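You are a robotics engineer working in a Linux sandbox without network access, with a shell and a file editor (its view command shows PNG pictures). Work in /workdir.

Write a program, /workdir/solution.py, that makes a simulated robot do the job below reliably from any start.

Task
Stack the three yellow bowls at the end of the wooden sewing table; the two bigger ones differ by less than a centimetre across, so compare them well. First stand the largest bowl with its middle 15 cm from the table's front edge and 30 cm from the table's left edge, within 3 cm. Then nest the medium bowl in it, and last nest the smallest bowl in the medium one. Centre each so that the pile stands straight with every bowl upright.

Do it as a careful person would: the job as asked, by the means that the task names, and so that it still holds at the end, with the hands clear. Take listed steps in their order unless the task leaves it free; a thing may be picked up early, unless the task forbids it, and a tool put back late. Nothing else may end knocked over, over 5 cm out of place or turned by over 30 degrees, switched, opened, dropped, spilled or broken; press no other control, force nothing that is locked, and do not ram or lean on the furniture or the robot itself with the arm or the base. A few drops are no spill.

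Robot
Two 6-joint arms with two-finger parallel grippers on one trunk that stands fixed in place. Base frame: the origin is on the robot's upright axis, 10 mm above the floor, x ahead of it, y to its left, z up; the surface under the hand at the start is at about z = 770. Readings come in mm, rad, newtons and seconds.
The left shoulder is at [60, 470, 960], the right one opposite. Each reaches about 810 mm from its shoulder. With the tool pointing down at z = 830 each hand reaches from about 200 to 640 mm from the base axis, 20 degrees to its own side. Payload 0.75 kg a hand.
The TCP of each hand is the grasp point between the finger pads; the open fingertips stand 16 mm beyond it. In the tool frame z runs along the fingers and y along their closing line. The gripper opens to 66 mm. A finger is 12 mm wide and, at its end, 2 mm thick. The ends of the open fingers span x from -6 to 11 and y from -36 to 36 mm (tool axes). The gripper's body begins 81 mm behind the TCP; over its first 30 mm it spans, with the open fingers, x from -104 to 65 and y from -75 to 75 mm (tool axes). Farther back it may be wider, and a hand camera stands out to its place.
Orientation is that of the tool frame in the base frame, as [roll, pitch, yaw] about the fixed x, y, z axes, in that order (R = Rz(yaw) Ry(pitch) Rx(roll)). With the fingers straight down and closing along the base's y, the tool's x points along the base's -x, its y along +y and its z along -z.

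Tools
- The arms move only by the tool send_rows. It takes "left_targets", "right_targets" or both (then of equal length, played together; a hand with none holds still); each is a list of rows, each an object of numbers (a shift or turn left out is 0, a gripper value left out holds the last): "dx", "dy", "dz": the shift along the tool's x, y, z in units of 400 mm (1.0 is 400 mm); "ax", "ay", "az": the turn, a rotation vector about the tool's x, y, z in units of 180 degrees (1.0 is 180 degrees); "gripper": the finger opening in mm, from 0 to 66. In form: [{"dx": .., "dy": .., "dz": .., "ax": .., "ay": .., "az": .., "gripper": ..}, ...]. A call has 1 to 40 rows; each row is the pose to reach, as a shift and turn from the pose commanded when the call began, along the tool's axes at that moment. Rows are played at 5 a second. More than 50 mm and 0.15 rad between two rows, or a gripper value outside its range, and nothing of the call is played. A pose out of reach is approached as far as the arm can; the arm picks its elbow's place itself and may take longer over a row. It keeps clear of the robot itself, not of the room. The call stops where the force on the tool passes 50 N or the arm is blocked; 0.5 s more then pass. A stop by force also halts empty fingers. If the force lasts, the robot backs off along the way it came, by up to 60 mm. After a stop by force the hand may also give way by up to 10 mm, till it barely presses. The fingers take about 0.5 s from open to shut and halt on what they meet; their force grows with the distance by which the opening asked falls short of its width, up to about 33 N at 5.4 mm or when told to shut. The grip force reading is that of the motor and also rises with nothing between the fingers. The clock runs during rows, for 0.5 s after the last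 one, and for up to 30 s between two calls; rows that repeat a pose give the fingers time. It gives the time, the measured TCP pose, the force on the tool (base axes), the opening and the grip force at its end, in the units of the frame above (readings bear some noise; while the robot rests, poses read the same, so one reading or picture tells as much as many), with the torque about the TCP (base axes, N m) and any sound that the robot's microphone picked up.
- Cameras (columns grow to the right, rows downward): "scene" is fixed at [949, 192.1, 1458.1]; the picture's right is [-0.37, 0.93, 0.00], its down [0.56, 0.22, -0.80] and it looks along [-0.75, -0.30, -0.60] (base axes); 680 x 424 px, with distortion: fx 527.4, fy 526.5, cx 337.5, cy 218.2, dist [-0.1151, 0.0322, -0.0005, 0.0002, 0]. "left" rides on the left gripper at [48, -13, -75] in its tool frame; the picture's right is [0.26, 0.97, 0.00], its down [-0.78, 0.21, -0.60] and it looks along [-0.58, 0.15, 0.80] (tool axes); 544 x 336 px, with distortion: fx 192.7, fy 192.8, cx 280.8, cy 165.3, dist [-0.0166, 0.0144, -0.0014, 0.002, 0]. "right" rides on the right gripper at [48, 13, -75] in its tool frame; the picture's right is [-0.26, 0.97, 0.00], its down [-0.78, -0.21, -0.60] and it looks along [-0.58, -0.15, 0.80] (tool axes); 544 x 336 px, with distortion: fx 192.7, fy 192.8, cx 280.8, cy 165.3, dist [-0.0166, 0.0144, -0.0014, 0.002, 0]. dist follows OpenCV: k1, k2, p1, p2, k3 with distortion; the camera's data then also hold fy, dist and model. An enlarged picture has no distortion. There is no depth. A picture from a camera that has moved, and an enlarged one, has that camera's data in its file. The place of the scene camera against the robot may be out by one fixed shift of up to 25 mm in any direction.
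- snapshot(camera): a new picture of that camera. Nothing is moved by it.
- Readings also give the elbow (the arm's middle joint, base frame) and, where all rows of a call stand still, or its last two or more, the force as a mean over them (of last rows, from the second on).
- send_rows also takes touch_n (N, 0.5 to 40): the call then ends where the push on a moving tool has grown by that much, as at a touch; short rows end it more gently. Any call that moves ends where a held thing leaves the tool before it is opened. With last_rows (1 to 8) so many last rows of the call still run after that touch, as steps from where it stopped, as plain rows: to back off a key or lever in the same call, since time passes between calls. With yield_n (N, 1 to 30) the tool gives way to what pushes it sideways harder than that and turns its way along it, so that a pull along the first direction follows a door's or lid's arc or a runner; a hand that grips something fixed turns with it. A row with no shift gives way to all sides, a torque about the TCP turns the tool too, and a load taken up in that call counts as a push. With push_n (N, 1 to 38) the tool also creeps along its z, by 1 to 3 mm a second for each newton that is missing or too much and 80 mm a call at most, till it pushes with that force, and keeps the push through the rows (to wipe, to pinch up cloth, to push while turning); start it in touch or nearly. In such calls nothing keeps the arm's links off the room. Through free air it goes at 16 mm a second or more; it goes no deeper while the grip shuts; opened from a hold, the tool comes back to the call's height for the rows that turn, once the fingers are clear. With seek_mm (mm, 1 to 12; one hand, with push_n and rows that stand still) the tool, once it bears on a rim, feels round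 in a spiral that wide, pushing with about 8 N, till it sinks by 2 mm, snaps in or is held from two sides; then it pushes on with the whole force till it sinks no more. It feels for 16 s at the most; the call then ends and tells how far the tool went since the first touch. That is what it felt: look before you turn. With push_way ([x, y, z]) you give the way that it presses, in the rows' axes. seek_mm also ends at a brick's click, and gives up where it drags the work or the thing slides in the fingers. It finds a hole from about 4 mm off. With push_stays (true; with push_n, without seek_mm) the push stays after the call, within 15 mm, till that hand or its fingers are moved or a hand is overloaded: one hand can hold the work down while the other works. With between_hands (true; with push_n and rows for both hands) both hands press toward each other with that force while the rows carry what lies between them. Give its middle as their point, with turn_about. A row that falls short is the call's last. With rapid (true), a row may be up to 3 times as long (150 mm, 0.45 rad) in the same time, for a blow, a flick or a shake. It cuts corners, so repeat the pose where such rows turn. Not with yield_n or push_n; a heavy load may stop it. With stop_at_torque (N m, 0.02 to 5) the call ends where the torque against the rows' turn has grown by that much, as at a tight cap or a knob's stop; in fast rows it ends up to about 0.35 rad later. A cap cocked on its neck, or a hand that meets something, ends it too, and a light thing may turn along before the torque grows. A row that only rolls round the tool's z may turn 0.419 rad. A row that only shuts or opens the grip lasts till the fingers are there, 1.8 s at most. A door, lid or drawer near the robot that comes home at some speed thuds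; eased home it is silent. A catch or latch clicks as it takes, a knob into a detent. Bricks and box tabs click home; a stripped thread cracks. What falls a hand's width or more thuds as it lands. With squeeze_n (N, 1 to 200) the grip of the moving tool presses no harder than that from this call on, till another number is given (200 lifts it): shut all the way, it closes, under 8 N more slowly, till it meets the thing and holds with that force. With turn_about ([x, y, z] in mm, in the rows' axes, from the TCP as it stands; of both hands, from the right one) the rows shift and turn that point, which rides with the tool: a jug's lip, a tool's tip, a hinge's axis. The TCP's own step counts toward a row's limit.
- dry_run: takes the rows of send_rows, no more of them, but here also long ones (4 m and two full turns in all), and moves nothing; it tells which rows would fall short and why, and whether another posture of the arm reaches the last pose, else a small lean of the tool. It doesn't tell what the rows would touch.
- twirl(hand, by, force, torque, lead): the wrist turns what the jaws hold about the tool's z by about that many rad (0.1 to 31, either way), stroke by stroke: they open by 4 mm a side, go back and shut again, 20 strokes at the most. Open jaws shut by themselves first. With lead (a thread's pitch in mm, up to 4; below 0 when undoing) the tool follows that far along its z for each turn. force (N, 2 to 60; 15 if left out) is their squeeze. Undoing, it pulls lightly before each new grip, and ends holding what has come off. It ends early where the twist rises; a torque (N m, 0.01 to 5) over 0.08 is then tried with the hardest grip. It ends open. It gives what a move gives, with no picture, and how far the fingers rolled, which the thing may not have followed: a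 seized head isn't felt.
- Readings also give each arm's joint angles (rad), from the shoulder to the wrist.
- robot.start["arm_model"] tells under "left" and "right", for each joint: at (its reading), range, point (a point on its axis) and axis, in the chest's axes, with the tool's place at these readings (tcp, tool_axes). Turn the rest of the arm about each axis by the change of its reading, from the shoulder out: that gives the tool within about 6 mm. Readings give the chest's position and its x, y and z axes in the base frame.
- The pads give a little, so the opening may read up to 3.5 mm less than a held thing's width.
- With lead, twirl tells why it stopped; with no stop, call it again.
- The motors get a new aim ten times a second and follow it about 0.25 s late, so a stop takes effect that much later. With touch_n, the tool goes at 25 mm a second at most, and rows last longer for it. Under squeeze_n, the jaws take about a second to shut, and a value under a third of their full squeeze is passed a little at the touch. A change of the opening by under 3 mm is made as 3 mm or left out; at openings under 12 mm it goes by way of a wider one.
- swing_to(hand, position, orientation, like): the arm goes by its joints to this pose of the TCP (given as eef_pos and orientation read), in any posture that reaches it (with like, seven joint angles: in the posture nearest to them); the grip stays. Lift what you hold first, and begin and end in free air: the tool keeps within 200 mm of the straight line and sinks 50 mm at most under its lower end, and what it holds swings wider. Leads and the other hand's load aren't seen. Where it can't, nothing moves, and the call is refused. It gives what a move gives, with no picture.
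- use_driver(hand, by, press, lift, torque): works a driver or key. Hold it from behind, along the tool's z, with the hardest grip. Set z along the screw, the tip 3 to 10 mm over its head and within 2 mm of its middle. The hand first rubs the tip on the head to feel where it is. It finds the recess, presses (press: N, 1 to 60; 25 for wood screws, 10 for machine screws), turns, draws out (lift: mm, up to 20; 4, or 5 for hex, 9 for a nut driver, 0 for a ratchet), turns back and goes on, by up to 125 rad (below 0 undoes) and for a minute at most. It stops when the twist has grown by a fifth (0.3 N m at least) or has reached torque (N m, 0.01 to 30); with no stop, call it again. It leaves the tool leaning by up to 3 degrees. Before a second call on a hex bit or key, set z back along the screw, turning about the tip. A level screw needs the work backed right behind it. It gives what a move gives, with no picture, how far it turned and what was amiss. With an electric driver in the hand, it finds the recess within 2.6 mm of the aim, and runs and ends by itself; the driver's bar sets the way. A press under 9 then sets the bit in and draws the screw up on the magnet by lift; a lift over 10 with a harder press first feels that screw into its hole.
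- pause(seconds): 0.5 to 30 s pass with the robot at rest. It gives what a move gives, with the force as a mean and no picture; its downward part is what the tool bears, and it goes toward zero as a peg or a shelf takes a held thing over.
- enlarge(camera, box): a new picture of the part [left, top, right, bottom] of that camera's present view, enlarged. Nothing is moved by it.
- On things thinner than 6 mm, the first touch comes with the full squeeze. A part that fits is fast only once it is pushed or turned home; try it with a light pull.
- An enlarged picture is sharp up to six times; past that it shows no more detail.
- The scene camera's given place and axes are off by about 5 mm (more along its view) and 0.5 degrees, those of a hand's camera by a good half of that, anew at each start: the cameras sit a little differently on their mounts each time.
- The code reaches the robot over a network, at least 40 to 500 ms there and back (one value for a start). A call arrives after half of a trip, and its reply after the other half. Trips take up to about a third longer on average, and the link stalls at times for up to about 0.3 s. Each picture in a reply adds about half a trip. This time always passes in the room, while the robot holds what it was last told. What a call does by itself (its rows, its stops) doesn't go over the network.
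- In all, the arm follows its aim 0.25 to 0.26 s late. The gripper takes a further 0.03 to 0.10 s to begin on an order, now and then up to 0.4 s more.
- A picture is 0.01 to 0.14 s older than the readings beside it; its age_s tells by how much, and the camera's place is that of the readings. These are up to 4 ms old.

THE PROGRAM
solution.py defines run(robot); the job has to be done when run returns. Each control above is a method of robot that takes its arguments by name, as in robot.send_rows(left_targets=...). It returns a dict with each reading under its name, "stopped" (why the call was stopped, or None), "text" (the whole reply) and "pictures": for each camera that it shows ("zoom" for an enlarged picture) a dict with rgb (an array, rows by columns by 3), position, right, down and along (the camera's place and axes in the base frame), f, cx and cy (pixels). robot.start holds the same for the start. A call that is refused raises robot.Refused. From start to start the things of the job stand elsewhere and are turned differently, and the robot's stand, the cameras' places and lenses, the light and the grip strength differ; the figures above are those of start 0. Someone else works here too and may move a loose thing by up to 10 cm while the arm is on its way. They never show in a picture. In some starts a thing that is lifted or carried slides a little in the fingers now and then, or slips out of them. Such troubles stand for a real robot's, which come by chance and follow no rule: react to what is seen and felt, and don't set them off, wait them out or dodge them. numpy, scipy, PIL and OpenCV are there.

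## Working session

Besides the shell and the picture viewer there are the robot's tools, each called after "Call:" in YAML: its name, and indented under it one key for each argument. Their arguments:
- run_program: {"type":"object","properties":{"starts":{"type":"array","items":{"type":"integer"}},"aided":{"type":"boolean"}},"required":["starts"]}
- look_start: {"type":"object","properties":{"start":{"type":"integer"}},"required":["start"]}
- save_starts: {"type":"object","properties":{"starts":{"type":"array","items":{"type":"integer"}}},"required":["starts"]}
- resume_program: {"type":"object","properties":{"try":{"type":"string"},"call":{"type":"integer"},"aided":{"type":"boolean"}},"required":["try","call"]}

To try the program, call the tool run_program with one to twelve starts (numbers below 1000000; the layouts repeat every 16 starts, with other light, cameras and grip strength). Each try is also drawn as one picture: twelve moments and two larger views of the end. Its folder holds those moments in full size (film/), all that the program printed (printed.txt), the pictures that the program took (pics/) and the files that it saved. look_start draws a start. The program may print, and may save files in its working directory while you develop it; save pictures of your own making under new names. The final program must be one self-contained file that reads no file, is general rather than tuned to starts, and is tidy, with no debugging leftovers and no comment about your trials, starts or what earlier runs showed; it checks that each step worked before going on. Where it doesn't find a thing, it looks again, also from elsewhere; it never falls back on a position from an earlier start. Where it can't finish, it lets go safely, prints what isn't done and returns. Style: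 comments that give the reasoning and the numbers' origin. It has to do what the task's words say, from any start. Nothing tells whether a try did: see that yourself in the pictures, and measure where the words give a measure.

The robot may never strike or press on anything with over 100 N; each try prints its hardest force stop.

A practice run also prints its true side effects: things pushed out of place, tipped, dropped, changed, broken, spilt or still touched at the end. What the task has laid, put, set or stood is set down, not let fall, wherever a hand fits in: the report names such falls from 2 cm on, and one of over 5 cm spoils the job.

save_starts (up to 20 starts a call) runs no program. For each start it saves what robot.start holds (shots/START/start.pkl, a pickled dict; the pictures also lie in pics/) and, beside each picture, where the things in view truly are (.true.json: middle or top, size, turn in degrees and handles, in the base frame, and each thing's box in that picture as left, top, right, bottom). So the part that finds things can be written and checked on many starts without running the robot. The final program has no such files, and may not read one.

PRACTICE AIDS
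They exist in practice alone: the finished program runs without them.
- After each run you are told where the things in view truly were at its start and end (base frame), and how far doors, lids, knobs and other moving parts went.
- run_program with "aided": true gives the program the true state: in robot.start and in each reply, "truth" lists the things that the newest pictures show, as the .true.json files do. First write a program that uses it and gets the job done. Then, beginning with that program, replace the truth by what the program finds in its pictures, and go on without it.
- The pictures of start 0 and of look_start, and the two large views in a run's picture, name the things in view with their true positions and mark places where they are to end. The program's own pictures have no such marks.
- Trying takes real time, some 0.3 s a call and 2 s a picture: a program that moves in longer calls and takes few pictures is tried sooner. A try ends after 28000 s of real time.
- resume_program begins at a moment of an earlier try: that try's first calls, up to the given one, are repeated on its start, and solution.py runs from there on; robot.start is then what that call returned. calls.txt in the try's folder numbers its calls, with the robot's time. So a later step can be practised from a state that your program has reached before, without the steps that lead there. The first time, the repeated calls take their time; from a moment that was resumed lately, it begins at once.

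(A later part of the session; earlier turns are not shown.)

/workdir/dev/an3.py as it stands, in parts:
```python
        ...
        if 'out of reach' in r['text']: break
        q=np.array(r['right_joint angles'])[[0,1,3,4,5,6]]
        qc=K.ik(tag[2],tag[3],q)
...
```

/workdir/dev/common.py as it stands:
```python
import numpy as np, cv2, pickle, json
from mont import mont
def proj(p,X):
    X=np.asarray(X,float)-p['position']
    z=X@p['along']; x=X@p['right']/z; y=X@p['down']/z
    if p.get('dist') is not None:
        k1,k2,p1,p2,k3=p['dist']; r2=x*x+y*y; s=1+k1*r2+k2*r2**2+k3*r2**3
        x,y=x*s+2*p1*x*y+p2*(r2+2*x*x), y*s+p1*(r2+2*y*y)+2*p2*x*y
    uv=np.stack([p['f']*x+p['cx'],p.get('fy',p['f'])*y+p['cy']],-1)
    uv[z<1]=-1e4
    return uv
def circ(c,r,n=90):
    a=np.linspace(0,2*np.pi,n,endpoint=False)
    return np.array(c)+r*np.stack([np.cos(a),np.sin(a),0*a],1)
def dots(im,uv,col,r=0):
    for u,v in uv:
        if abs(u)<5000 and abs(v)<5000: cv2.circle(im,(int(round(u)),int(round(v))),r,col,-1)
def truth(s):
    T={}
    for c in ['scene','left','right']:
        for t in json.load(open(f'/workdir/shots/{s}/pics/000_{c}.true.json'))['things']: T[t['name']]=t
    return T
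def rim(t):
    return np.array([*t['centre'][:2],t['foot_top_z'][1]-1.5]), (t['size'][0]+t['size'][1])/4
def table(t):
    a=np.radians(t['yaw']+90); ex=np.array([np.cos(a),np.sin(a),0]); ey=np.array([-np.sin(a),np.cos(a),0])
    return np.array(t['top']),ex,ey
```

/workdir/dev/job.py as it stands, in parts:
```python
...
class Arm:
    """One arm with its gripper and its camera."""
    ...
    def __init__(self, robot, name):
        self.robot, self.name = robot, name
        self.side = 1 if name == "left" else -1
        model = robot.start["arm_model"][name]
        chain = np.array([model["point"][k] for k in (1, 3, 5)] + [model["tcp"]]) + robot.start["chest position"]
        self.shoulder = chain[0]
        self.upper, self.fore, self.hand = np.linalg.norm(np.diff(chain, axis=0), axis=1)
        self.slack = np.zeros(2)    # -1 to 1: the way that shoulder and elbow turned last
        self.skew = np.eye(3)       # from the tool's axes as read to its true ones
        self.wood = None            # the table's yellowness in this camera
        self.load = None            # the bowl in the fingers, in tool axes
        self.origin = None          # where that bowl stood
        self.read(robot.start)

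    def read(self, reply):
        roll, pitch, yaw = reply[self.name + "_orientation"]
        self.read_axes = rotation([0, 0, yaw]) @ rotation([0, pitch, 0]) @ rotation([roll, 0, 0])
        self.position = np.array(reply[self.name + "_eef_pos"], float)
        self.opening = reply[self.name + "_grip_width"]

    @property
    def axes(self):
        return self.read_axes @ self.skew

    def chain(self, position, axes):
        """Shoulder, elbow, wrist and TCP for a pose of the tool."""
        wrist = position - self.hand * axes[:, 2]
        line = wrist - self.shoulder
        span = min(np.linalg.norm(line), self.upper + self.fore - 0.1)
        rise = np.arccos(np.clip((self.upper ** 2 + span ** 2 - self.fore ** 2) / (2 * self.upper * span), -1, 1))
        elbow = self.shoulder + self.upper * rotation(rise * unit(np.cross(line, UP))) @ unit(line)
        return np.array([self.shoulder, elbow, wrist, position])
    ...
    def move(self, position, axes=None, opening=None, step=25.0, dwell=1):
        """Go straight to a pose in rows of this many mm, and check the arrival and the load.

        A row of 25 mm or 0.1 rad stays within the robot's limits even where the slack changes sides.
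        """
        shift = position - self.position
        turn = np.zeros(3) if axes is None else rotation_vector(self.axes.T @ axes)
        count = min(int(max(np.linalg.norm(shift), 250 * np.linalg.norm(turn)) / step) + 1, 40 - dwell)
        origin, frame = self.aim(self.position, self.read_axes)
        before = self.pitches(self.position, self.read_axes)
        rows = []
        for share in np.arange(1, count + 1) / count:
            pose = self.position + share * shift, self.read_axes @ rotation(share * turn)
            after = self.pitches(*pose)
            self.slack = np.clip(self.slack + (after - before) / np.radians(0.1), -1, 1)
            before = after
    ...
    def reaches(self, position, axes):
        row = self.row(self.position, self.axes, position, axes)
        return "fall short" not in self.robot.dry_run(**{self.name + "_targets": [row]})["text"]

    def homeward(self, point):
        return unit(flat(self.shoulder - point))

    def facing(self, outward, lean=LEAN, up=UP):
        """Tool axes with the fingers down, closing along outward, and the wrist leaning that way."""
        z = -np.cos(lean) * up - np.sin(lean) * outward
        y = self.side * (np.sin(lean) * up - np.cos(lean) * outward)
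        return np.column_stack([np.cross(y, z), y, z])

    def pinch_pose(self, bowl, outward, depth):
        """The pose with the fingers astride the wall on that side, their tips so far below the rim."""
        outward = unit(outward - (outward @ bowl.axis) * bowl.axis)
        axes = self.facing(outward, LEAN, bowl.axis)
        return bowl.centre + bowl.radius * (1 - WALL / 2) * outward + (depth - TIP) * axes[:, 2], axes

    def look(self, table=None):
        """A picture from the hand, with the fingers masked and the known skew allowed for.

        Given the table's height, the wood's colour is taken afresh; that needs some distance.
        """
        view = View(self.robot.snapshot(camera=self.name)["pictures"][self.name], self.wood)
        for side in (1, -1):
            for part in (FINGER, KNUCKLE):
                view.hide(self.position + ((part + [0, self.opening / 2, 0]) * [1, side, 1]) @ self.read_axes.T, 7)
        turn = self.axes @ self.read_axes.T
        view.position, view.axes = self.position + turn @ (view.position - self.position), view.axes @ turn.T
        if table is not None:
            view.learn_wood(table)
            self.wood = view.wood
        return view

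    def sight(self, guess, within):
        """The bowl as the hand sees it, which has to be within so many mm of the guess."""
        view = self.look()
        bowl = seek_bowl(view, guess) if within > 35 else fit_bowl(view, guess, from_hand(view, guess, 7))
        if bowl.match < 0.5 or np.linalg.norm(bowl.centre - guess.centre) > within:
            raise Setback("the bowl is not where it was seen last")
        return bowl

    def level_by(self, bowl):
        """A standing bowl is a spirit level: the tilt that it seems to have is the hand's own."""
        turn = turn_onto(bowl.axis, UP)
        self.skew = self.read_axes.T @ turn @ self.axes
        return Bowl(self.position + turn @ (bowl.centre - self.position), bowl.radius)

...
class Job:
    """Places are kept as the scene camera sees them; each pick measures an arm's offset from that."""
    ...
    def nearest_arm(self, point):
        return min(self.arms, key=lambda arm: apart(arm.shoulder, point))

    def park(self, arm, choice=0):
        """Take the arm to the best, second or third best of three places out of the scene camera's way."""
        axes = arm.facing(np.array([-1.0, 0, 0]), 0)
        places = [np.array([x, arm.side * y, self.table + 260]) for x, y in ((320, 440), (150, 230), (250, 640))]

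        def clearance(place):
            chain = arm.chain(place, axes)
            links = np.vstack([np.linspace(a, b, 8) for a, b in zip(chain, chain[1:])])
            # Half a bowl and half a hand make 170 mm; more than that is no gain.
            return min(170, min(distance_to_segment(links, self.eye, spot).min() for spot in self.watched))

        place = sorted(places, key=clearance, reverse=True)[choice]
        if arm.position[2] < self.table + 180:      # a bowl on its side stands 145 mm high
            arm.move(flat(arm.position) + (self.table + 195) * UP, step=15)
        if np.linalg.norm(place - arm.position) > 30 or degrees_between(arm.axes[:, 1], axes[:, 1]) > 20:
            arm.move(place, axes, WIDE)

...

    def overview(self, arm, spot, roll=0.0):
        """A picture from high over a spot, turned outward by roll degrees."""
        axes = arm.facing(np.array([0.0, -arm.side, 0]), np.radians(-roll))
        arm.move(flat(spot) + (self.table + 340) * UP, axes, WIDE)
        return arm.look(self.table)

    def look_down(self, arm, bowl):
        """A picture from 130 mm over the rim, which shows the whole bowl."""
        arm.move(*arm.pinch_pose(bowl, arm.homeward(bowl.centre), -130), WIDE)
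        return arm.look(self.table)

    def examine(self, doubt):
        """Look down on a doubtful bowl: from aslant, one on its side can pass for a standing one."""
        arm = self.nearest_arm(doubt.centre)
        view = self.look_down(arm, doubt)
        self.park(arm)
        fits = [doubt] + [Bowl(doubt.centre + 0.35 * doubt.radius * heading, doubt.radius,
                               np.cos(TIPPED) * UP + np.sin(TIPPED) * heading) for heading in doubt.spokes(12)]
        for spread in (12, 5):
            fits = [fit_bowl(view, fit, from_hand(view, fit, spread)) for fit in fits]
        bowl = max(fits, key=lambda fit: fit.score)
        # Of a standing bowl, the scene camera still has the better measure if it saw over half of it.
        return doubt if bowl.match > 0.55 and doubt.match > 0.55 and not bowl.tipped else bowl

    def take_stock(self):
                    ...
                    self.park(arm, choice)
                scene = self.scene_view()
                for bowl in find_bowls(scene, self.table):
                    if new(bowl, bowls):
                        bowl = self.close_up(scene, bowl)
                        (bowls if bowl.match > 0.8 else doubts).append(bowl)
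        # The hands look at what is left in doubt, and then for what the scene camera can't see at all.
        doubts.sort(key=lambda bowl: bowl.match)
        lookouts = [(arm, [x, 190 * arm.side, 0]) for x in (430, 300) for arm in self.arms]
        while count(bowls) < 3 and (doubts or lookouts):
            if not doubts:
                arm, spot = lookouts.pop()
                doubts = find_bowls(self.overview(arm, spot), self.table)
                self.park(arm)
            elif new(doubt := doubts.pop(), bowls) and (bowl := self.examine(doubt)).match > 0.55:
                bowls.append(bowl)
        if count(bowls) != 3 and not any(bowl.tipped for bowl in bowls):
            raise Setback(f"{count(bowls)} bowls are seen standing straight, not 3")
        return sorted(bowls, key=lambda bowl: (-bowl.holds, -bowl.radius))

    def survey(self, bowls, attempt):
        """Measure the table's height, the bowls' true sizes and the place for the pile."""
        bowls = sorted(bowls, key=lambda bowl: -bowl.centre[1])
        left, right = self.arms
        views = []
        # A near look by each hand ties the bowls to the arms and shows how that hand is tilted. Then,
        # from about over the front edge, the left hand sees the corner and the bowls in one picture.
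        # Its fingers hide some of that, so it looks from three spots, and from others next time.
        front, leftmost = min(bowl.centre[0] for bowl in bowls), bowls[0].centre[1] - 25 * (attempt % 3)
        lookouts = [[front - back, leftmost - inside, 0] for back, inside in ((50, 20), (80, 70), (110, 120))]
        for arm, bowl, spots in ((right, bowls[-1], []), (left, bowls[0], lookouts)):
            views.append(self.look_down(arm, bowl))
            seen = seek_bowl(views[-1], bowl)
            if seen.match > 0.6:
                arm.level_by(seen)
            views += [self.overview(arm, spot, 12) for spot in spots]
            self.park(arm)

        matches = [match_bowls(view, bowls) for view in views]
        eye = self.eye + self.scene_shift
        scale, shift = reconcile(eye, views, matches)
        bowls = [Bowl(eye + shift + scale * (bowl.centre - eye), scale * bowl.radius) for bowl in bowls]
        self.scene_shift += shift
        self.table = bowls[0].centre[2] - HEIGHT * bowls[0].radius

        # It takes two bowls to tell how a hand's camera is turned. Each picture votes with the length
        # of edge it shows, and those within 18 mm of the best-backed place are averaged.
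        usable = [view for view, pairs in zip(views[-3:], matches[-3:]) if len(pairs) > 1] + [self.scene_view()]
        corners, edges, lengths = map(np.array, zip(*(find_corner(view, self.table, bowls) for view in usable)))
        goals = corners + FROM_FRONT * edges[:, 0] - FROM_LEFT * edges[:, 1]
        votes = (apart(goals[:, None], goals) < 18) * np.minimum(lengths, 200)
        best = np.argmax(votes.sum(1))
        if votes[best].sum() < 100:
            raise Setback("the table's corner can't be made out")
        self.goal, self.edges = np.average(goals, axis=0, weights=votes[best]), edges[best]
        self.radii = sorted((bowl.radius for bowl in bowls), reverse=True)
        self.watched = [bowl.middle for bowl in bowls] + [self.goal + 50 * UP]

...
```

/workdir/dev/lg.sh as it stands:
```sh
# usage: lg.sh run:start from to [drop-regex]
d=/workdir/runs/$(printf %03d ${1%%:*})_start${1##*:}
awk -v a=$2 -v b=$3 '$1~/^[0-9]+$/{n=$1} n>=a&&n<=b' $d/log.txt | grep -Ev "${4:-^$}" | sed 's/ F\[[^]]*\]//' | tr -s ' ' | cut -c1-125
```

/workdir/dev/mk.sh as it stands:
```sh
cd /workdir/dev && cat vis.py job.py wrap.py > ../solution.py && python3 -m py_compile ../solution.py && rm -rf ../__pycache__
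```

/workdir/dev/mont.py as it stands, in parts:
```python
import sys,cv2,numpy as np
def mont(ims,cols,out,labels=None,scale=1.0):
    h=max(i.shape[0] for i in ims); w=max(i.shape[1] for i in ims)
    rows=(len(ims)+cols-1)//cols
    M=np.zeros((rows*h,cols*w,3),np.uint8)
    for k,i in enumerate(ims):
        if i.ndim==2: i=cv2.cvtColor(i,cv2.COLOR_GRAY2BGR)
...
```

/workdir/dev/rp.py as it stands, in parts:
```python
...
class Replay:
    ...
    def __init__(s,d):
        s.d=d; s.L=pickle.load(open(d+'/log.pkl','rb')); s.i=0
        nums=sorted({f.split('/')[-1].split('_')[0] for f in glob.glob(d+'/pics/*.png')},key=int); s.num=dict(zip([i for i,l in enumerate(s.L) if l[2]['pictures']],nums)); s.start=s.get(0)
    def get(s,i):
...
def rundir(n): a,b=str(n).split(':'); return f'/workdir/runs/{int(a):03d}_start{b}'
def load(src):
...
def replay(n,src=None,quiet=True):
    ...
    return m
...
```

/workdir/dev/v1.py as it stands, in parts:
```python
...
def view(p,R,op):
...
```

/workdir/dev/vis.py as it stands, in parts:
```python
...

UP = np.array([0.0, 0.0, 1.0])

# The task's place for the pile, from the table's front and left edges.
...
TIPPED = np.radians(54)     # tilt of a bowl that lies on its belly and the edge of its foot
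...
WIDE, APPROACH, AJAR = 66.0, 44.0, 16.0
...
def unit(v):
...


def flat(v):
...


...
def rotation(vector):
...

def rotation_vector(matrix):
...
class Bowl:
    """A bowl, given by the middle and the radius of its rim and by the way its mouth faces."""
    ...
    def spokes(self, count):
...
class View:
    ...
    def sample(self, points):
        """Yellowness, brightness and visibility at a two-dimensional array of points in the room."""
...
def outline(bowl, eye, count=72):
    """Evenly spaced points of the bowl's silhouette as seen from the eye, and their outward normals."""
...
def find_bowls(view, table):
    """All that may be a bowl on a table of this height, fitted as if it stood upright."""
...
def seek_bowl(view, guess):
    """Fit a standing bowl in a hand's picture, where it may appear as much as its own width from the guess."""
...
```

View /workdir/dev/a.png

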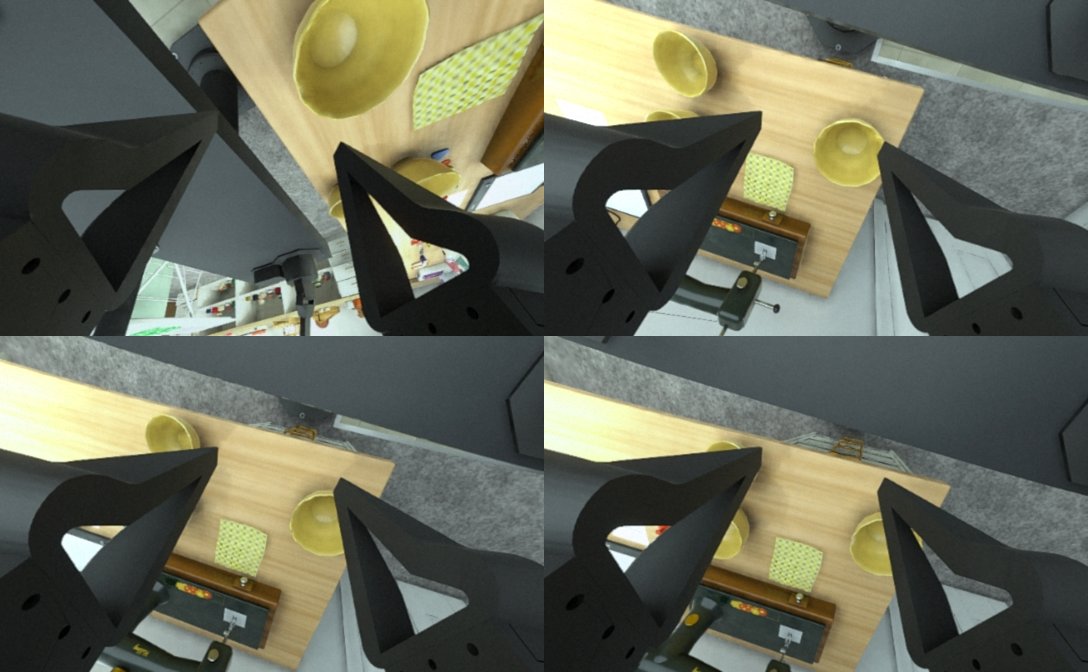

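```bash
cd /workdir/dev && cat > t15.py <<'E'
from rp import *
from multiprocessing import Pool
np.set_printoptions(precision=1,suppress=True,linewidth=200)
def one(r):
    m=replay(r); out={}
    pics=[(i,c,p,l[2]) for i,l in enumerate(m.R.L) for c,p in l[2]['pictures'].items() if c in('left','right') and i<100]
    ims={(i,c):cv2.imread(f'{m.R.d}/pics/{m.R.num[i]}_{c}.png')[...,::-1] for i,c,p,_ in pics}
    for f in m.FITS:
        b=f['fit']
        if f['who'] not in('seek_bowl','sight') or b.match<.88 or b.seen<.7: continue
        for i,c,p,rd in pics:
            if f['view'].rgb.shape==ims[i,c].shape and (f['view'].rgb[:20]==ims[i,c][:20]).all():
                A=np.array([p[k] for k in('right','down','along')]); a=A.T@(f['axes']@b.axis)
                j=[l[2] for l in m.R.L[:i+1] if c+'_joint angles' in l[2]][-1]
                pos=np.array(j[c+'_eef_pos']); h=m.unit(m.flat(pos-[60,470 if c=='left' else -470,0]))
                if (i,c) not in out or out[i,c][0]<b.score: out[i,c]=(b.score,f"{i}:j6={np.degrees(j[c+'_joint angles'][-1]):.0f}({np.degrees(a@h):.1f},{np.degrees(a@np.cross([0,0,1],h)):.1f})")
    return '\n'.join(r+' '+c[0]+' '+' '.join(v[1] for k,v in sorted(out.items()) if k[1]==c) for c in('left','right'))
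with Pool(4) as P: print('\n'.join(P.map(one,sys.argv[1:])))
E
nproc; time python3 t15.py 14:6 14:10 14:12 14:14 14:68 15:46 15:73
```

```text
2
14:6 l 48:j6=-81(-0.1,1.5) 50:j6=-83(0.0,0.9)
14:6 r 24:j6=-87(1.0,-1.6) 26:j6=-89(0.4,-1.8) 73:j6=-127(-0.3,-1.8) 75:j6=-132(0.5,-2.3) 77:j6=-135(1.8,-3.5)
14:10 l 47:j6=-90(1.0,0.7) 49:j6=-93(1.6,0.7) 51:j6=-94(1.9,0.1)
14:10 r 24:j6=-91(0.4,1.0) 26:j6=-88(0.9,2.2) 72:j6=-160(-0.0,-1.1) 76:j6=-163(3.0,-0.0)
14:12 l 71:j6=-81(-0.4,2.4) 73:j6=-85(-0.2,2.3)
14:12 r 24:j6=-88(1.5,0.2) 26:j6=-85(0.6,2.3) 48:j6=-52(1.3,0.3) 98:j6=-140(1.4,-0.6)
14:14 l 59:j6=-90(0.5,-2.0) 61:j6=-88(0.6,-3.3) 63:j6=-83(0.5,-4.8)
14:14 r 24:j6=-85(1.3,-1.5) 35:j6=-96(1.2,-1.1) 37:j6=-95(0.6,-0.8) 86:j6=-152(2.0,-0.6) 88:j6=-152(2.6,-0.1) 90:j6=-152(3.3,0.4)
14:68 l 49:j6=-77(-0.3,-4.3) 51:j6=-74(1.3,-4.3) 53:j6=-72(1.0,-5.2)
14:68 r 25:j6=-87(-1.3,-1.1) 27:j6=-88(-1.4,-0.4) 78:j6=-142(-3.2,-0.7) 80:j6=-146(-1.9,-1.2) 82:j6=-148(-1.1,-1.6) 92:j6=-123(-4.0,0.2) 94:j6=-128(-3.1,-0.5) 96:j6=-132(-1.1,-1.6)
15:46 l 11:j6=-90(0.1,-3.1) 13:j6=55(1.0,-6.4) 28:j6=-89(0.4,-5.0) 30:j6=53(0.9,-5.3) 80:j6=-89(0.2,-5.2) 82:j6=-81(0.4,-4.9) 84:j6=-78(0.7,-5.0)
15:46 r 8:j6=-90(2.2,0.3) 25:j6=-90(1.7,0.0) 44:j6=-86(1.1,-0.0) 55:j6=-89(1.2,0.1) 57:j6=-88(1.0,1.3)
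15:73 l 11:j6=-90(0.6,-0.6) 13:j6=60(2.0,1.6) 15:j6=67(1.7,1.8) 62:j6=-90(0.9,3.6)
15:73 r 8:j6=-90(3.1,3.0) 27:j6=-87(2.7,4.6) 38:j6=-92(2.2,5.3) 40:j6=-86(2.3,4.6) 87:j6=-137(3.3,3.3) 89:j6=-136(4.4,2.6) 91:j6=-136(4.2,2.5)
real	0m20.000s
user	0m33.656s
sys	0m3.205s
```

```bash
cd /workdir/dev && python3 - <<'E'
p='job.py'; s=open(p).read()
s=s.replace('''        self.skew = np.eye(3)       # from the tool's axes as read to its true ones
''','''        self.skew = np.zeros(3)     # rotation vector from the tool as read to the true one, in the arm's plane
''')
s=s.replace('''    @property
    def axes(self):
        return self.read_axes @ self.skew
''','''    def homeward(self, point):
        return unit(flat(self.shoulder - point))

    def plane(self, position):
        """Axes that swing with the arm. Its joints' errors do so too, however the hand is rolled."""
        return np.column_stack([self.homeward(position), np.cross(UP, self.homeward(position)), UP])

    def correction(self, position):
        return rotation(self.plane(position) @ self.skew)

    @property
    def axes(self):
        return self.correction(self.position) @ self.read_axes
''')
s=s.replace('''    def homeward(self, point):
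        return unit(flat(self.shoulder - point))

    def facing(''','''    def facing(''')
s=s.replace('''        turn = np.zeros(3) if axes is None else rotation_vector(self.axes.T @ axes)
''','''        turn = np.zeros(3) if axes is None else rotation_vector((self.correction(position) @ self.read_axes).T @ axes)
''')
s=s.replace('''        turn = self.axes @ self.read_axes.T
        view.position''','''        turn = self.correction(self.position)
        view.position''')
s=s.replace('''        self.skew = self.read_axes.T @ turn @ self.axes
''','''        self.skew = self.plane(self.position).T @ rotation_vector(turn @ self.correction(self.position))
''')
open(p,'w').write(s)
E
cat > t16.py <<'E'
import pickle,numpy as np,itertools
from rp import *
open('/tmp/f.py','w').write(open('vis.py').read()+open('job.py').read()); m=load('/tmp/f.py')
R=Replay(rundir('15:46')); arm=m.Arm(R,'left'); G=pickle.load(open('goals.pkl','rb')); print(G[0])
class S:
    def snapshot(s,camera): return R.start
arm.robot=S(); V={}
for op in (0,66):
    arm.opening=op; v=arm.look(); v.position=arm.read_axes.T@(v.position-arm.position); v.axes=v.axes@arm.read_axes; V[op]=v
rng=np.random.default_rng(0); cases=[]
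for k in range(40):
    Y=m.rotation([0,0,np.radians(rng.uniform(-7,7))]); c=np.array([260,280,780.])
    P=lambda a,b,z=0:c+Y@[a,-b,z]
    B=[m.Bowl(P(rng.uniform(124,156),rng.uniform(90,130),82),70),m.Bowl(P(rng.uniform(63,81),rng.uniform(452,546),66),56),m.Bowl(P(232,490,87),74)]
    E=[np.array([P(a,0) for a in range(0,400,10)]),np.array([P(0,b) for b in range(0,400,10)])]
    cases.append((B,E,rng.normal(size=3)*[18,18,8],m.rotation(np.radians(rng.normal(size=3)*1.7))))
def ev(op,out,lean,pitch,dx,dy,h):
    ax=arm.facing(np.array(out,float),np.radians(lean))@m.rotation([0,np.radians(pitch),0]); n=[];ok=[]
    for B,E,e,T in cases:
        p=np.array([B[1].centre[0]+dx,B[0].centre[1]+dy,780+h])+e; A=T@ax; eye=p+A@V[op].position
        f=lambda X:V[op].sample(((X-p)@A)[None])[2].mean()
        s=[f(m.outline(b,eye,24)[0])>.75 for b in B]; n.append(sum(s)); ok.append(sum(s)>1 and min(map(f,E))>.35)
    return np.mean(ok),np.mean(n)
for a in [(66,(0,-1,0),-12,0,-b,-i,340) for b,i in((20,20),(50,20),(80,70),(110,120))]: print(a,ev(*a))
for grid in (itertools.product((66,),[(-1,0,0)],(0,),(0,10),(20,60,100),(0,50,100),(340,400)), itertools.product((0,66),[(0,-1,0)],(0,-12),(0,),(-40,-10,20),(-20,-100,-180),(400,))):
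    r=sorted(((ev(*a),a) for a in grid),key=lambda x:-x[0][0]-.3*x[0][1]); print(*r[:6],sep='\n')
E
time python3 t16.py
```

```text
(array([400., -34., 770.]), np.float64(-0.022689280275926284))
(66, (0, -1, 0), -12, 0, -20, -20, 340) (np.float64(0.125), np.float64(1.1))
(66, (0, -1, 0), -12, 0, -50, -20, 340) (np.float64(0.475), np.float64(1.475))
(66, (0, -1, 0), -12, 0, -80, -70, 340) (np.float64(0.3), np.float64(1.275))
(66, (0, -1, 0), -12, 0, -110, -120, 340) (np.float64(0.0), np.float64(0.5))
((np.float64(1.0), np.float64(3.0)), (66, (-1, 0, 0), 0, 0, 20, 100, 400))
((np.float64(1.0), np.float64(3.0)), (66, (-1, 0, 0), 0, 10, 20, 0, 400))
((np.float64(0.975), np.float64(3.0)), (66, (-1, 0, 0), 0, 10, 20, 50, 400))
((np.float64(0.975), np.float64(2.95)), (66, (-1, 0, 0), 0, 0, 20, 100, 340))
((np.float64(0.975), np.float64(2.925)), (66, (-1, 0, 0), 0, 10, 20, 50, 340))
((np.float64(0.95), np.float64(3.0)), (66, (-1, 0, 0), 0, 0, 20, 50, 340))
((np.float64(0.825), np.float64(2.175)), (0, (0, -1, 0), -12, 0, 20, -180, 400))
((np.float64(0.85), np.float64(2.05)), (0, (0, -1, 0), -12, 0, -10, -180, 400))
((np.float64(0.7), np.float64(1.925)), (0, (0, -1, 0), -12, 0, -10, -100, 400))
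((np.float64(0.625), np.float64(1.725)), (0, (0, -1, 0), -12, 0, -40, -180, 400))
((np.float64(0.575), np.float64(1.85)), (0, (0, -1, 0), -12, 0, 20, -100, 400))
((np.float64(0.575), np.float64(1.75)), (0, (0, -1, 0), 0, 0, 20, -180, 400))
real	0m3.287s
user	0m3.380s
sys	0m0.055s
```

```bash
cd /workdir/dev && python3 - <<'E'
p='job.py'; s=open(p).read()
def rep(a,b):
    global s
    assert a in s, a
    s=s.replace(a,b)
rep(s[s.index('    def overview('):s.index('    def look_down(')],'''    def overview(self, arm, x, y):
        """A picture from high up, looking between the open fingers along the table toward the other arm."""
        axes = arm.facing(BACK, 0, unit([0, -0.1 * arm.side, 1]))
        arm.move(np.array([x, y, self.table + 370]), axes, WIDE)
        return arm.look(self.table)

''')
rep("arm.facing(np.array([-1.0, 0, 0]), 0)","arm.facing(BACK, 0)")
rep('''        lookouts = [(arm, [x, 190 * arm.side, 0]) for x in (430, 300) for arm in self.arms]
''','''        lookouts = [(arm, y * arm.side) for y in (80, 400, 240) for arm in self.arms]
''')
rep('''                arm, spot = lookouts.pop()
                doubts = find_bowls(self.overview(arm, spot), self.table)
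''','''                arm, y = lookouts.pop()
                doubts = find_bowls(self.overview(arm, 380, y), self.table)
''')
rep(s[s.index("        # A near look by each hand ties"):s.index("        matches = [match_bowls")],'''        # A near look by each hand ties the bowls to the arms and shows how that hand is tilted.
        for arm, bowl in ((right, bowls[-1]), (left, bowls[0])):
            views.append(self.look_down(arm, bowl))
            seen = seek_bowl(views[-1], bowl)
            if seen.match > 0.6:
                arm.level_by(seen)
            self.park(right)
        # From over the table's left end, the left hand sees the corner and all bowls in one picture.
        # It looks from two spots, and from others next time.
        x, y = min(bowl.centre[0] for bowl in bowls), bowls[0].centre[1] + 40 * (attempt % 3)
        views += [self.overview(left, x + 35, y + 30), self.overview(left, x + 5, y + 80)]
        self.park(left)

''')
rep("zip(views[-3:], matches[-3:])","zip(views[2:], matches[2:])")
rep('''        fits = [doubt] + [Bowl(doubt.centre + 0.35 * doubt.radius * heading, doubt.radius,
                               np.cos(TIPPED) * UP + np.sin(TIPPED) * heading) for heading in doubt.spokes(12)]
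''','''        radius = min(self.radii or [doubt.radius], key=lambda known: abs(known - doubt.radius))
        fits = [doubt] + [Bowl(doubt.centre + 0.35 * radius * heading, radius,
                               np.cos(TIPPED) * UP + np.sin(TIPPED) * heading) for heading in doubt.spokes(12)]
''')
rep("return doubt if bowl.match > 0.55 and doubt.match > 0.55 and not bowl.tipped else bowl","return doubt if doubt.match > 0.55 and not bowl.tipped else bowl")
rep('''        # Of a standing bowl, the scene''','''        if bowl.match < 0.75 or bowl.seen < 0.5:
            return None
        # Of a standing bowl, the scene''')
rep('''"""Look down on a doubtful bowl: from aslant, one on its side can pass for a standing one."""
        arm = self.nearest_arm(doubt.centre)
''','''"""Look down on what may be a bowl; from aslant, one on its side can pass for a standing one."""
        arm = self.nearest_arm(doubt.centre)
        if not arm.reaches(*arm.pinch_pose(doubt, arm.homeward(doubt.centre), -130)):
            return None
''')
rep("(bowl := self.examine(doubt)).match > 0.55:","(bowl := self.examine(doubt)):")
open(p,'w').write(s)
p='vis.py'; s=open(p).read()
rep("UP = np.array([0.0, 0.0, 1.0])\n","UP, BACK = np.array([0.0, 0.0, 1.0]), np.array([-1.0, 0.0, 0.0])\n")
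open(p,'w').write(s)
E
sh mk.sh
```

```text
(no output)
```

Call:
run_program:
  starts: [68,46,28]
  aided: true

```text
start 68: the program ran to its end; ended at 147 s after 100 calls; force stops 0; side effects: none; picture: runs/017_start68/film.png
truly, at the start (base frame, mm): large bowl middle [493.0, -201.0, 833.0], turned 85.0 degrees; sewing table top top [445.0, -1110.0, 790.0], turned -95.0 degrees; medium bowl middle [434.0, 200.0, 831.0], turned -60.0 degrees; small bowl middle [336.0, -181.0, 822.0], turned 3.0 degrees; marking chalk middle [583.0, -219.0, 794.0], turned -135.0 degrees; coat button middle [597.0, -279.0, 792.0], turned -72.0 degrees; pattern weight middle [593.0, -320.0, 809.0], turned 85.0 degrees
truly, at the end (base frame, mm): large bowl middle [438.0, -10.0, 833.0], turned 108.0 degrees; sewing table top top [445.0, -1110.0, 790.0], turned -95.0 degrees; medium bowl middle [438.0, -11.0, 843.0], turned -85.0 degrees; small bowl middle [440.0, -10.0, 840.0], turned -36.0 degrees; pattern weight middle [583.0, -439.0, 809.0], turned 85.0 degrees; pattern weight middle [608.0, -381.0, 809.0], turned 85.0 degrees; pattern weight middle [593.0, -320.0, 809.0], turned 85.0 degrees; tracing sheet middle [589.0, -600.0, 790.0], its own corners [[673.0, -678.0, 790.0], [685.0, -538.0, 790.0], [506.0, -523.0, 790.0], [494.0, -662.0, 790.0]], 100% lying open; coat button middle [597.0, -279.0, 792.0], turned -72.0 degrees; marking chalk middle [583.0, -219.0, 794.0], turned -135.0 degrees
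truly, parts that move: hand crank machine crank turns from 0 (shut) to 360 (open) degrees: 0 at the start, 0 to 0 on the way, 0 at the end; presser feet drawer slides from 0 (shut) to 328 (open) mm: 0 at the start, 0 to 0 on the way, 0 at the end; hand crank machine bobbin drawer slides from 0 (shut) to 55 (open) mm: 0 at the start, 0 to 0 on the way, 0 at the end; light pad key slides from 0 (shut) to 3 (open) mm: -0 at the start, -0 to -0 on the way, -0 at the end; hand crank machine needle bar slides from 0 (shut) to 24 (open) mm: 0 at the start, 0 to 0 on the way, 0 at the end; hand crank machine feed dog slides from -3 (shut) to 3 (open) mm: 0 at the start, 0 to 0 on the way, 0 at the end; hand crank machine foot lever turns from 0 (shut) to 50 (open) degrees: 0 at the start, 0 to 0 on the way, 0 at the end; hand crank machine presser foot slides from 0 (shut) to 13 (open) mm: 0 at the start, 0 to 0 on the way, 0 at the end
SURVEY goal [430.3 -10.4 798.1] radii [71.6 68.  54.3] shift [ 20.    2.4 -15. ]
Done: the three bowls stand nested at their place.

start 46: the program ran to its end; ended at 143 s after 101 calls; force stops 0; side effects: none; picture: runs/017_start46/film.png
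truly, at the start (base frame, mm): large bowl middle [488.0, -178.0, 831.0], turned 93.0 degrees; sewing table top top [568.0, -1085.0, 787.0], turned -87.0 degrees; medium bowl middle [376.0, 204.0, 829.0], turned -152.0 degrees; small bowl middle [321.0, -161.0, 820.0], turned 71.0 degrees; marking chalk middle [574.0, -179.0, 791.0], turned -127.0 degrees; hem piece middle [584.0, 20.0, 787.0], its own corners [[672.0, -49.0, 787.0], [668.0, 89.0, 788.0], [501.0, 87.0, 788.0], [505.0, -51.0, 788.0]], 100% lying open; coat button middle [602.0, -240.0, 789.0], turned 116.0 degrees; pattern weight middle [604.0, -282.0, 806.0], turned 93.0 degrees
truly, at the end (base frame, mm): large bowl middle [397.0, 6.0, 831.0], turned 117.0 degrees; sewing table top top [568.0, -1085.0, 787.0], turned -87.0 degrees; medium bowl middle [397.0, 6.0, 838.0], turned -166.0 degrees; small bowl middle [398.0, 8.0, 834.0], turned 26.0 degrees; pattern weight middle [611.0, -401.0, 806.0], turned 93.0 degrees; pattern weight middle [628.0, -340.0, 806.0], turned 93.0 degrees; pattern weight middle [604.0, -282.0, 806.0], turned 93.0 degrees; tracing sheet middle [640.0, -560.0, 787.0], its own corners [[733.0, -625.0, 787.0], [726.0, -485.0, 787.0], [546.0, -495.0, 787.0], [553.0, -635.0, 787.0]], 100% lying open; coat button middle [602.0, -240.0, 789.0], turned 116.0 degrees; marking chalk middle [574.0, -179.0, 791.0], turned -127.0 degrees
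truly, parts that move: hand crank machine crank turns from 0 (shut) to 360 (open) degrees: 0 at the start, 0 to 0 on the way, 0 at the end; hand crank machine bobbin drawer slides from 0 (shut) to 55 (open) mm: 0 at the start, 0 to 0 on the way, 0 at the end; light pad key slides from 0 (shut) to 3 (open) mm: -0 at the start, -0 to -0 on the way, -0 at the end; hand crank machine needle bar slides from 0 (shut) to 24 (open) mm: 0 at the start, 0 to 0 on the way, 0 at the end; hand crank machine feed dog slides from -3 (shut) to 3 (open) mm: 0 at the start, 0 to 0 on the way, 0 at the end; hand crank machine foot lever turns from 0 (shut) to 50 (open) degrees: 0 at the start, 0 to 0 on the way, 0 at the end; hand crank machine presser foot slides from 0 (shut) to 13 (open) mm: 0 at the start, 0 to 0 on the way, 0 at the end
SURVEY goal [398.4  -0.1 788.3] radii [75.  71.  56.8] shift [ -1.6  -7.9 -24.6]
Done: the three bowls stand nested at their place.

start 28: the program ran to its end; ended at 164 s after 108 calls; force stops 0; side effects: none; picture: runs/017_start28/film.png
truly, at the start (base frame, mm): large bowl middle [445.0, -220.0, 830.0], turned 90.0 degrees; medium bowl middle [351.0, 174.0, 828.0], turned 154.0 degrees; small bowl middle [288.0, -182.0, 819.0], turned 176.0 degrees; marking chalk middle [536.0, -231.0, 790.0], turned -131.0 degrees; coat button middle [555.0, -289.0, 788.0], turned 113.0 degrees; pattern weight middle [555.0, -330.0, 805.0], turned 90.0 degrees; pattern weight middle [575.0, -390.0, 805.0], turned 90.0 degrees; pattern weight middle [555.0, -450.0, 805.0], turned 90.0 degrees; hem piece middle [552.0, -28.0, 786.0], its own corners [[635.0, -102.0, 786.0], [639.0, 36.0, 787.0], [472.0, 43.0, 787.0], [468.0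, -94.0, 787.0]], 100% lying open; hand crank machine crank middle [775.0, -335.0, 992.0], turned to 0.0 degrees (shut 0.0, open 360.0)
truly, at the end (base frame, mm): large bowl middle [370.0, -22.0, 830.0], turned 116.0 degrees; sewing table top top [474.0, -1130.0, 786.0], turned -90.0 degrees; medium bowl middle [370.0, -22.0, 837.0], turned 142.0 degrees; small bowl middle [370.0, -22.0, 833.0], turned 143.0 degrees; pattern weight middle [555.0, -450.0, 805.0], turned 90.0 degrees; pattern weight middle [555.0, -330.0, 805.0], turned 90.0 degrees; pattern weight middle [575.0, -390.0, 805.0], turned 90.0 degrees; coat button middle [555.0, -289.0, 788.0], turned 113.0 degrees; marking chalk middle [536.0, -231.0, 790.0], turned -131.0 degrees; tracing sheet middle [574.0, -610.0, 786.0], its own corners [[664.0, -681.0, 786.0], [665.0, -541.0, 786.0], [485.0, -540.0, 786.0], [484.0, -680.0, 786.0]], 100% lying open
truly, parts that move: hand crank machine crank turns from 0 (shut) to 360 (open) degrees: 0 at the start, 0 to 0 on the way, 0 at the end; hand crank machine bobbin drawer slides from 0 (shut) to 55 (open) mm: 0 at the start, 0 to 0 on the way, 0 at the end; hand crank machine feed dog slides from -3 (shut) to 3 (open) mm: 0 at the start, 0 to 0 on the way, 0 at the end
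SURVEY goal [363.7 -26.8 782.9] radii [75.4 71.7 57.3] shift [  1.4  -3.9 -12.2]
Setback: the bowl is not where it was seen last; looking again.
Done: the three bowls stand nested at their place.
```

```bash
cd /workdir/dev && python3 summ.py 17; for s in 68 46 28; do python3 -c "
import pickle;print(pickle.load(open('goals.pkl','rb'))[$s%16])"; grep -m3 "corner goal" ../runs/017_start$s/log.txt; done; sh lg.sh 17:68 12 17 | tail -12; python3 -c "
import cv2,glob,numpy as np
I=[cv2.imread(x) for s in (68,46) for x in sorted(glob.glob(f'../runs/017_start{s}/pics/*left.png'))[2:4]]
cv2.imwrite('a.png',np.vstack([np.hstack(I[:2]),np.hstack(I[2:])]))"
```

```text
28: L/M 1.052 goal(-1,3) pile (0,8) (4,6) (5,8) fall m14/3° s13/7° end 10 (0,1) (0,1) ['bowl is not where it was seen ']
46: L/M 1.056 goal(4,1) pile (0,0) (2,-2) (3,0) fall m18/6° s11/6° end 3 (0,1) (2,1) 
68: L/M 1.053 goal(0,-6) pile (3,-5) (9,-6) (9,-5) fall m7/4° s11/5° end 10 (1,0) (2,0) 
(array([429.24139954,  -4.91553874, 790.        ]), np.float64(-0.08450808870046098))
      corner goal [430.1  -7.4 798.1] 374
      corner goal [429.9  -7.5 798.1] 379
      corner goal [431.  -19.3 798.1] 136
(array([393.96575964,   6.40830269, 787.        ]), np.float64(0.05935994403701464))
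      corner goal [398.7   1.3 788.3] 411
      corner goal [397.7   0.2 788.3] 418
      corner goal [401.2  -9.6 788.3] 36
(array([364.5959813 , -30.23149677, 786.        ]), np.float64(0.0003857082611392962))
      corner goal [363.4 -26.2 782.9] 414
      corner goal [362.5 -27.5 782.9] 410
      corner goal [366.  -26.7 782.9] 121
 16 fit seek [ 321.5 -122.1 847.9] R56.8 tilt [-4. -0.4] d [18.5 96.1 0.9] m0.56 s0.62
 16 fit seek [ 466.1 -239.7 868.4] R74.9 tilt [0. 0.] d [0. 0. 0.] m0.00 s0.00
 16 fit seek [454.8 199.4 859.8] R71.2 tilt [0.7 0.7] d [47.1 19.6 -4.1] m1.00 s1.00
 16 fit seek [ 340.5 -201.7 828.8] R56.8 tilt [-2.1 -0.9] d [ 37.5 16.5 -18.2] m0.95 s1.00
 16 fit seek [ 502.4 -222.6 861.5] R74.9 tilt [-2.3 -1.7] d [36.4 17.1 -6.9] m0.90 s1.00
 16 fit seek [456.6 197.5 860.5] R71.2 tilt [-0.2 0.2] d [48.9 17.6 -3.5] m0.98 s0.76
 16 fit seek [ 340.4 -206.7 825.9] R56.8 tilt [-2.8 -1.3] d [ 37.3 11.5 -21.1] m0.91 s1.00
 16 fit seek [ 502.4 -227.3 859.4] R74.9 tilt [-2.8 -1.7] d [36.3 12.4 -9.1] m0.79 s1.00
 corner goal [430.1 -7.4 798.1] 374
 corner goal [429.9 -7.5 798.1] 379
 corner goal [431. -19.3 798.1] 136
SURVEY goal [430.3 -10.4 798.1] radii [71.6 68. 54.3] shift [ 20. 2.4 -15. ]
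```

View /workdir/dev/a.png

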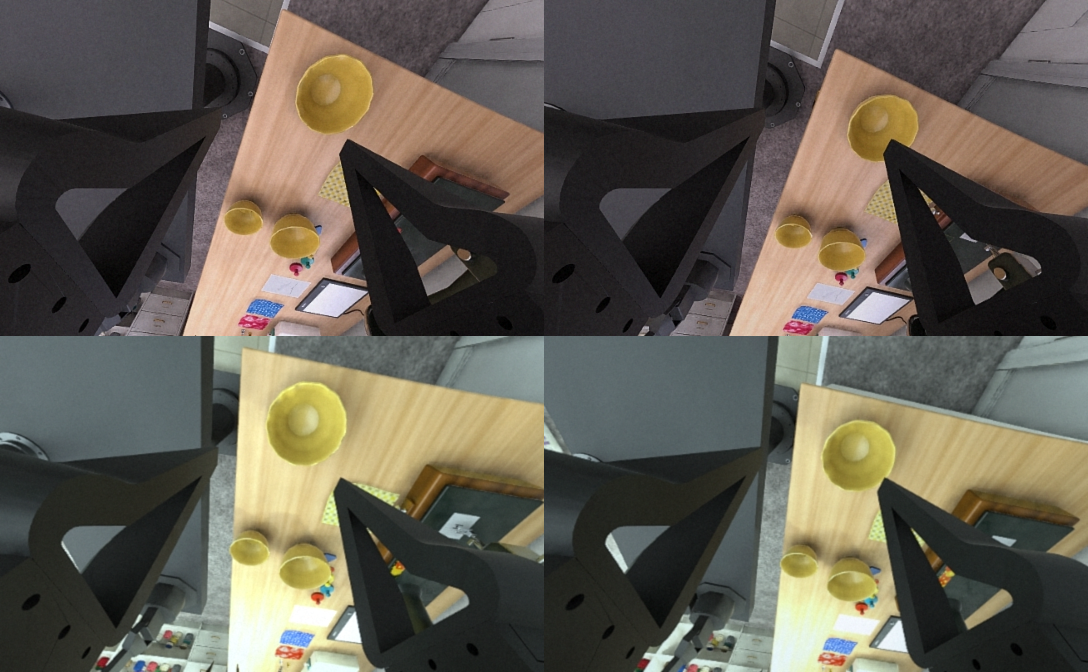

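```bash
cd /workdir/dev && sed -i 's/ \* np.minimum(lengths, 200)/ * lengths/' job.py && cat > mkrun.py <<'E'
# usage: mkrun.py run:start [pre.py] ; builds a solution that goes on with the job from a resumed moment
import pickle,re,sys,numpy as np
from rp import rundir
d=rundir(sys.argv[1]); L=pickle.load(open(d+'/log.pkl','rb')); yaw=pickle.load(open('goals.pkl','rb'))[int(d.split('start')[-1])%16][1]
v=[float(x) for x in re.findall(r'-?\d+\.?\d*',[l for l in open(d+'/log.txt') if l.startswith('SURVEY')][0])]
pre=open(sys.argv[2]).read() if len(sys.argv)>2 else ''
open('../solution.py','w').write(''.join(open(f).read() for f in('vis.py','job.py','wrap.py'))+f'''
MODEL={L[0][2]['arm_model']!r}
_ji=Job.__init__
def _j(s,robot):
    _ji(s,robot); s.goal=np.array({v[:3]}); s.table=s.goal[2]; s.radii={v[3:6]}; s.scene_shift=np.array({v[6:9]}); s.edges=rotation({float(yaw)}*UP).T[:2]
    s.watched=[s.goal+[x,y,50] for x,y in((0,0),(0,190),(-80,-200),(80,-190))]
Job.__init__=_j
{pre}
_r2=run
def run(robot):
    st=dict(robot.pause(seconds=0.5)); st['arm_model']=MODEL; st['pictures']=robot.snapshot(camera='scene')['pictures']
    class R:
        start=st; replay=None
        def __getattr__(s,n): return getattr(robot,n)
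    _r2(R())
''')
E
grep SURVEY ../runs/011_start6/log.txt; echo "_range=range
def range(*a): return _range(8) if a==(24,) else _range(*a)" > few.py; python3 mkrun.py 11:6 few.py
```

```text
SURVEY goal [409.8  -7.9 776.6] radii [76.6 72.8 58.1] shift [-1.2  2.2 -5.9]
```

Call:
resume_program:
  try: "011_start6"
  call: 29
  aided: true

```text
start 6: the program ran to its end; ended at 121 s after 59 calls; force stops 0; side effects: none; picture: runs/018_start6/film.png
truly, at the start (base frame, mm): large bowl middle [473.0, -211.0, 829.0], turned 84.0 degrees; sewing table top top [402.0, -1119.0, 784.0], turned -96.0 degrees; medium bowl middle [442.0, 195.0, 827.0], turned -168.0 degrees; small bowl middle [322.0, -179.0, 818.0], turned 87.0 degrees; marking chalk middle [562.0, -232.0, 788.0], turned 43.0 degrees; coat button middle [574.0, -292.0, 787.0], turned -73.0 degrees; pattern weight middle [570.0, -332.0, 803.0], turned 84.0 degrees; hem piece middle [600.0, -31.0, 785.0], its own corners [[674.0, -114.0, 785.0], [693.0, 22.0, 786.0], [528.0, 48.0, 786.0], [509.0, -88.0, 786.0]], 100% lying open
truly, at the end (base frame, mm): large bowl middle [409.0, -2.0, 829.0], turned 73.0 degrees; sewing table top top [402.0, -1119.0, 784.0], turned -96.0 degrees; medium bowl middle [442.0, 195.0, 827.0], turned -168.0 degrees; small bowl middle [321.0, -179.0, 818.0], turned 87.0 degrees; pattern weight middle [556.0, -452.0, 803.0], turned 84.0 degrees; pattern weight middle [583.0, -394.0, 803.0], turned 84.0 degrees; pattern weight middle [570.0, -332.0, 803.0], turned 84.0 degrees; tracing sheet middle [559.0, -613.0, 785.0], its own corners [[640.0, -692.0, 785.0], [656.0, -553.0, 785.0], [477.0, -533.0, 785.0], [461.0, -672.0, 785.0]],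 100% lying open; coat button middle [574.0, -292.0, 787.0], turned -73.0 degrees; marking chalk middle [562.0, -232.0, 788.0], turned 43.0 degrees; hem piece middle [600.0, -31.0, 785.0], its own corners [[674.0, -114.0, 785.0], [693.0, 22.0, 786.0], [528.0, 48.0, 786.0], [509.0, -88.0, 786.0]], 100% lying open
truly, parts that move: hand crank machine crank turns from 0 (shut) to 360 (open) degrees: 0 at the start, 0 to 0 on the way, 0 at the end; light pad key slides from 0 (shut) to 3 (open) mm: -0 at the start, -0 to -0 on the way, -0 at the end; hand crank machine bobbin drawer slides from 0 (shut) to 55 (open) mm: 0 at the start, 0 to 0 on the way, 0 at the end; hand crank machine needle bar slides from 0 (shut) to 24 (open) mm: 0 at the start, 0 to 0 on the way, 0 at the end; hand crank machine presser foot slides from 0 (shut) to 13 (open) mm: 0 at the start, 0 to 0 on the way, 0 at the end; hand crank machine feed dog slides from -3 (shut) to 3 (open) mm: 0 at the start, 0 to 0 on the way, 0 at the end; zippers drawer slides from 0 (shut) to 328 (open) mm: 0 at the start, 0 to 0 on the way, 0 at the end
Traceback (most recent call last):
TypeError: unsupported operand type(s) for -: 'float' and 'NoneType'
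```

```bash
cd /workdir/dev && sh lg.sh 18:6 0 36 'park' | cut -c1-115; tail -12 ../runs/018_start6/log.txt | cut -c1-150
```

```text
 TRUE l [ 455 -213 841] tilt 54 foot 796 R 74.0
 TRUE m [442 195 827] tilt 0 foot 784 R 70.0
 TRUE s [ 322 -179 818] tilt 0 foot 785 R 56.25
 2 fit close_up [440.7 202.5 862.5] R72.8 tilt [0. 0.] d [-1.8 0.3 0.5] m1.00 s1.00 m err [-1.3 7.5 -6.7]
 3 fit close_up [ 320.8 -179.9 845.1] R58.1 tilt [0. 0.] d [-1.2 0.7 0.8] m0.97 s1.00 s err [-1.2 -0.9 -6.4]
 4 fit close_up [ 472. -192.9 867.2] R76.8 tilt [0. 0.] d [-0.9 1.5 -3.3] m0.64 s1.00 l err [ 17. 20.1 -18.3]
 8 fit close_up [ 472.3 -193.1 867.1] R76.7 tilt [0. 0.] d [-0.9 -1.3 -0. ] m0.69 s1.00 l err [ 17.3 19.9 -18.4]
 12 fit close_up [ 471.9 -193.3 867.5] R77.0 tilt [0. 0.] d [-1.3 0.9 -2.8] m0.65 s1.00 l err [ 16.9 19.7 -18.2]
 14 t64 r look_down<examine n18 at [ 381 -258 1003] err [ 0.2 -3.2 -5.4] w65.8 
 16 fit examine [ 475.9 -185.6 856.8] R76.6 axis [61.2 57.5 54.3] d [ 3.6 7.5 -10.3] m1.00 s1.00
 stock [([476, -186], 76.6, 0, True), ([441, 202], 72.8, 0, False), ([321, -180], 58.1, 0, False)]
 17 t70 r set_upright<step n13 at [ 470 -195 1008] err [ 2.5 -2.7 -8.4] w16.2 
 18 fit sight [ 469.4 -175.6 864.8] R76.6 tilt [34.2 30.9] d [-6.4 10. 8.1] m0.86 s0.68 l err [-12.1 13.4 -2.6]
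 19 t72 r set_upright<step n3 at [ 456 -185 971] err [-2.6 -0. -1.2] w16.2 
 20 fit sight [ 470.4 -181.5 863.1] R76.6 tilt [33.7 31. ] d [ 1. -5.9 -1.8] m0.96 s0.51 l err [-10.8 7.5 -4.6]
 21 t74 r set_upright<step n7 at [ 459 -189 916] err [-0.3 1.7 0.8] w16.2 
 22 t79 r set_upright<step n21 at [ 388 -256 916] err [0.3 0.2 1.5] w16.2 
 TRUE l [ 436 -256 829] tilt 0 foot 784 R 74.0
 TRUE s [ 321 -179 818] tilt 0 foot 785 R 56.25
 27 fit close_up [440.7 202.5 862.5] R72.8 tilt [0. 0.] d [-1.8 0.3 0.4] m1.00 s1.00 m err [-1.3 7.5 -6.7]
 28 fit close_up [ 319.9 -179.4 845.2] R58.1 tilt [0. 0.] d [-1.3 0.8 0.9] m0.97 s1.00 s err [-1.1 -0.4 -6.4]
 29 fit close_up [ 437.8 -258.5 866.9] R76.5 tilt [0. 0.] d [-1.4 0.3 0.1] m1.00 s1.00 l err [ 1.8 -2.5 -6.5]
 stock [([438, -258], 76.5, 0, False), ([441, 202], 72.8, 0, False), ([320, -179], 58.1, 0, False)]
 31 t89 r pick<stand n7 at [ 348 -312 968] err [-1.8 -2.3 -5.3] w43.8 
 32 fit seek [ 437.4 -256.8 865.8] R76.6 tilt [ 2.4 -2.3] d [-0.4 1.6 -1.1] m0.95 s0.83
 33 t92 r pick<stand n7 at [ 371 -302 897] err [0.5 0.6 0.7] w43.8 
 34 fit sight [ 443.7 -261.8 866.6] R76.6 tilt [-1.3 0.5] d [ 2. -0.9 -0.9] m0.90 s0.73 l err [ 8.7 -6.2 -6.8]
 35 t94 r pick<stand n6 at [ 381 -299 856] err [ 0.9 -0.9 0.6] w43.8 
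 36 fit sight [ 445.1 -261.1 860.9] R76.6 tilt [1.4 1.1] d [ 2.1 0.5 -4.4] m0.79 s0.67 l err [ 8. -6. -12.6]
  File "solution.py", line 1076, in seek_bowl
    b = _sb(v, g); print(f"   {STATE['n']:3d} fit seek {b.centre} R{b.radius:.1f} tilt {np.degrees(b.axis[:2])} d {b.centre-g.centre} m{b.match:.2f} s
  File "solution.py", line 368, in seek_bowl
    patches = round_patches(view, guess.centre[2] - HEIGHT * guess.radius)
  File "solution.py", line 325, in round_patches
    score = (0.7 * level(0.8) + 0.3 * level(0.6) - 0.7 * level(1.15)).mean(1)
                   ~~~~~^^^^^
  File "solution.py", line 323, in level
    return np.clip((yellow - view.wood - 0.05) / 0.2, 0, 1) * seen
                    ~~~~~~~^~~~~~~~~~~
TypeError: unsupported operand type(s) for -: 'float' and 'NoneType'
```

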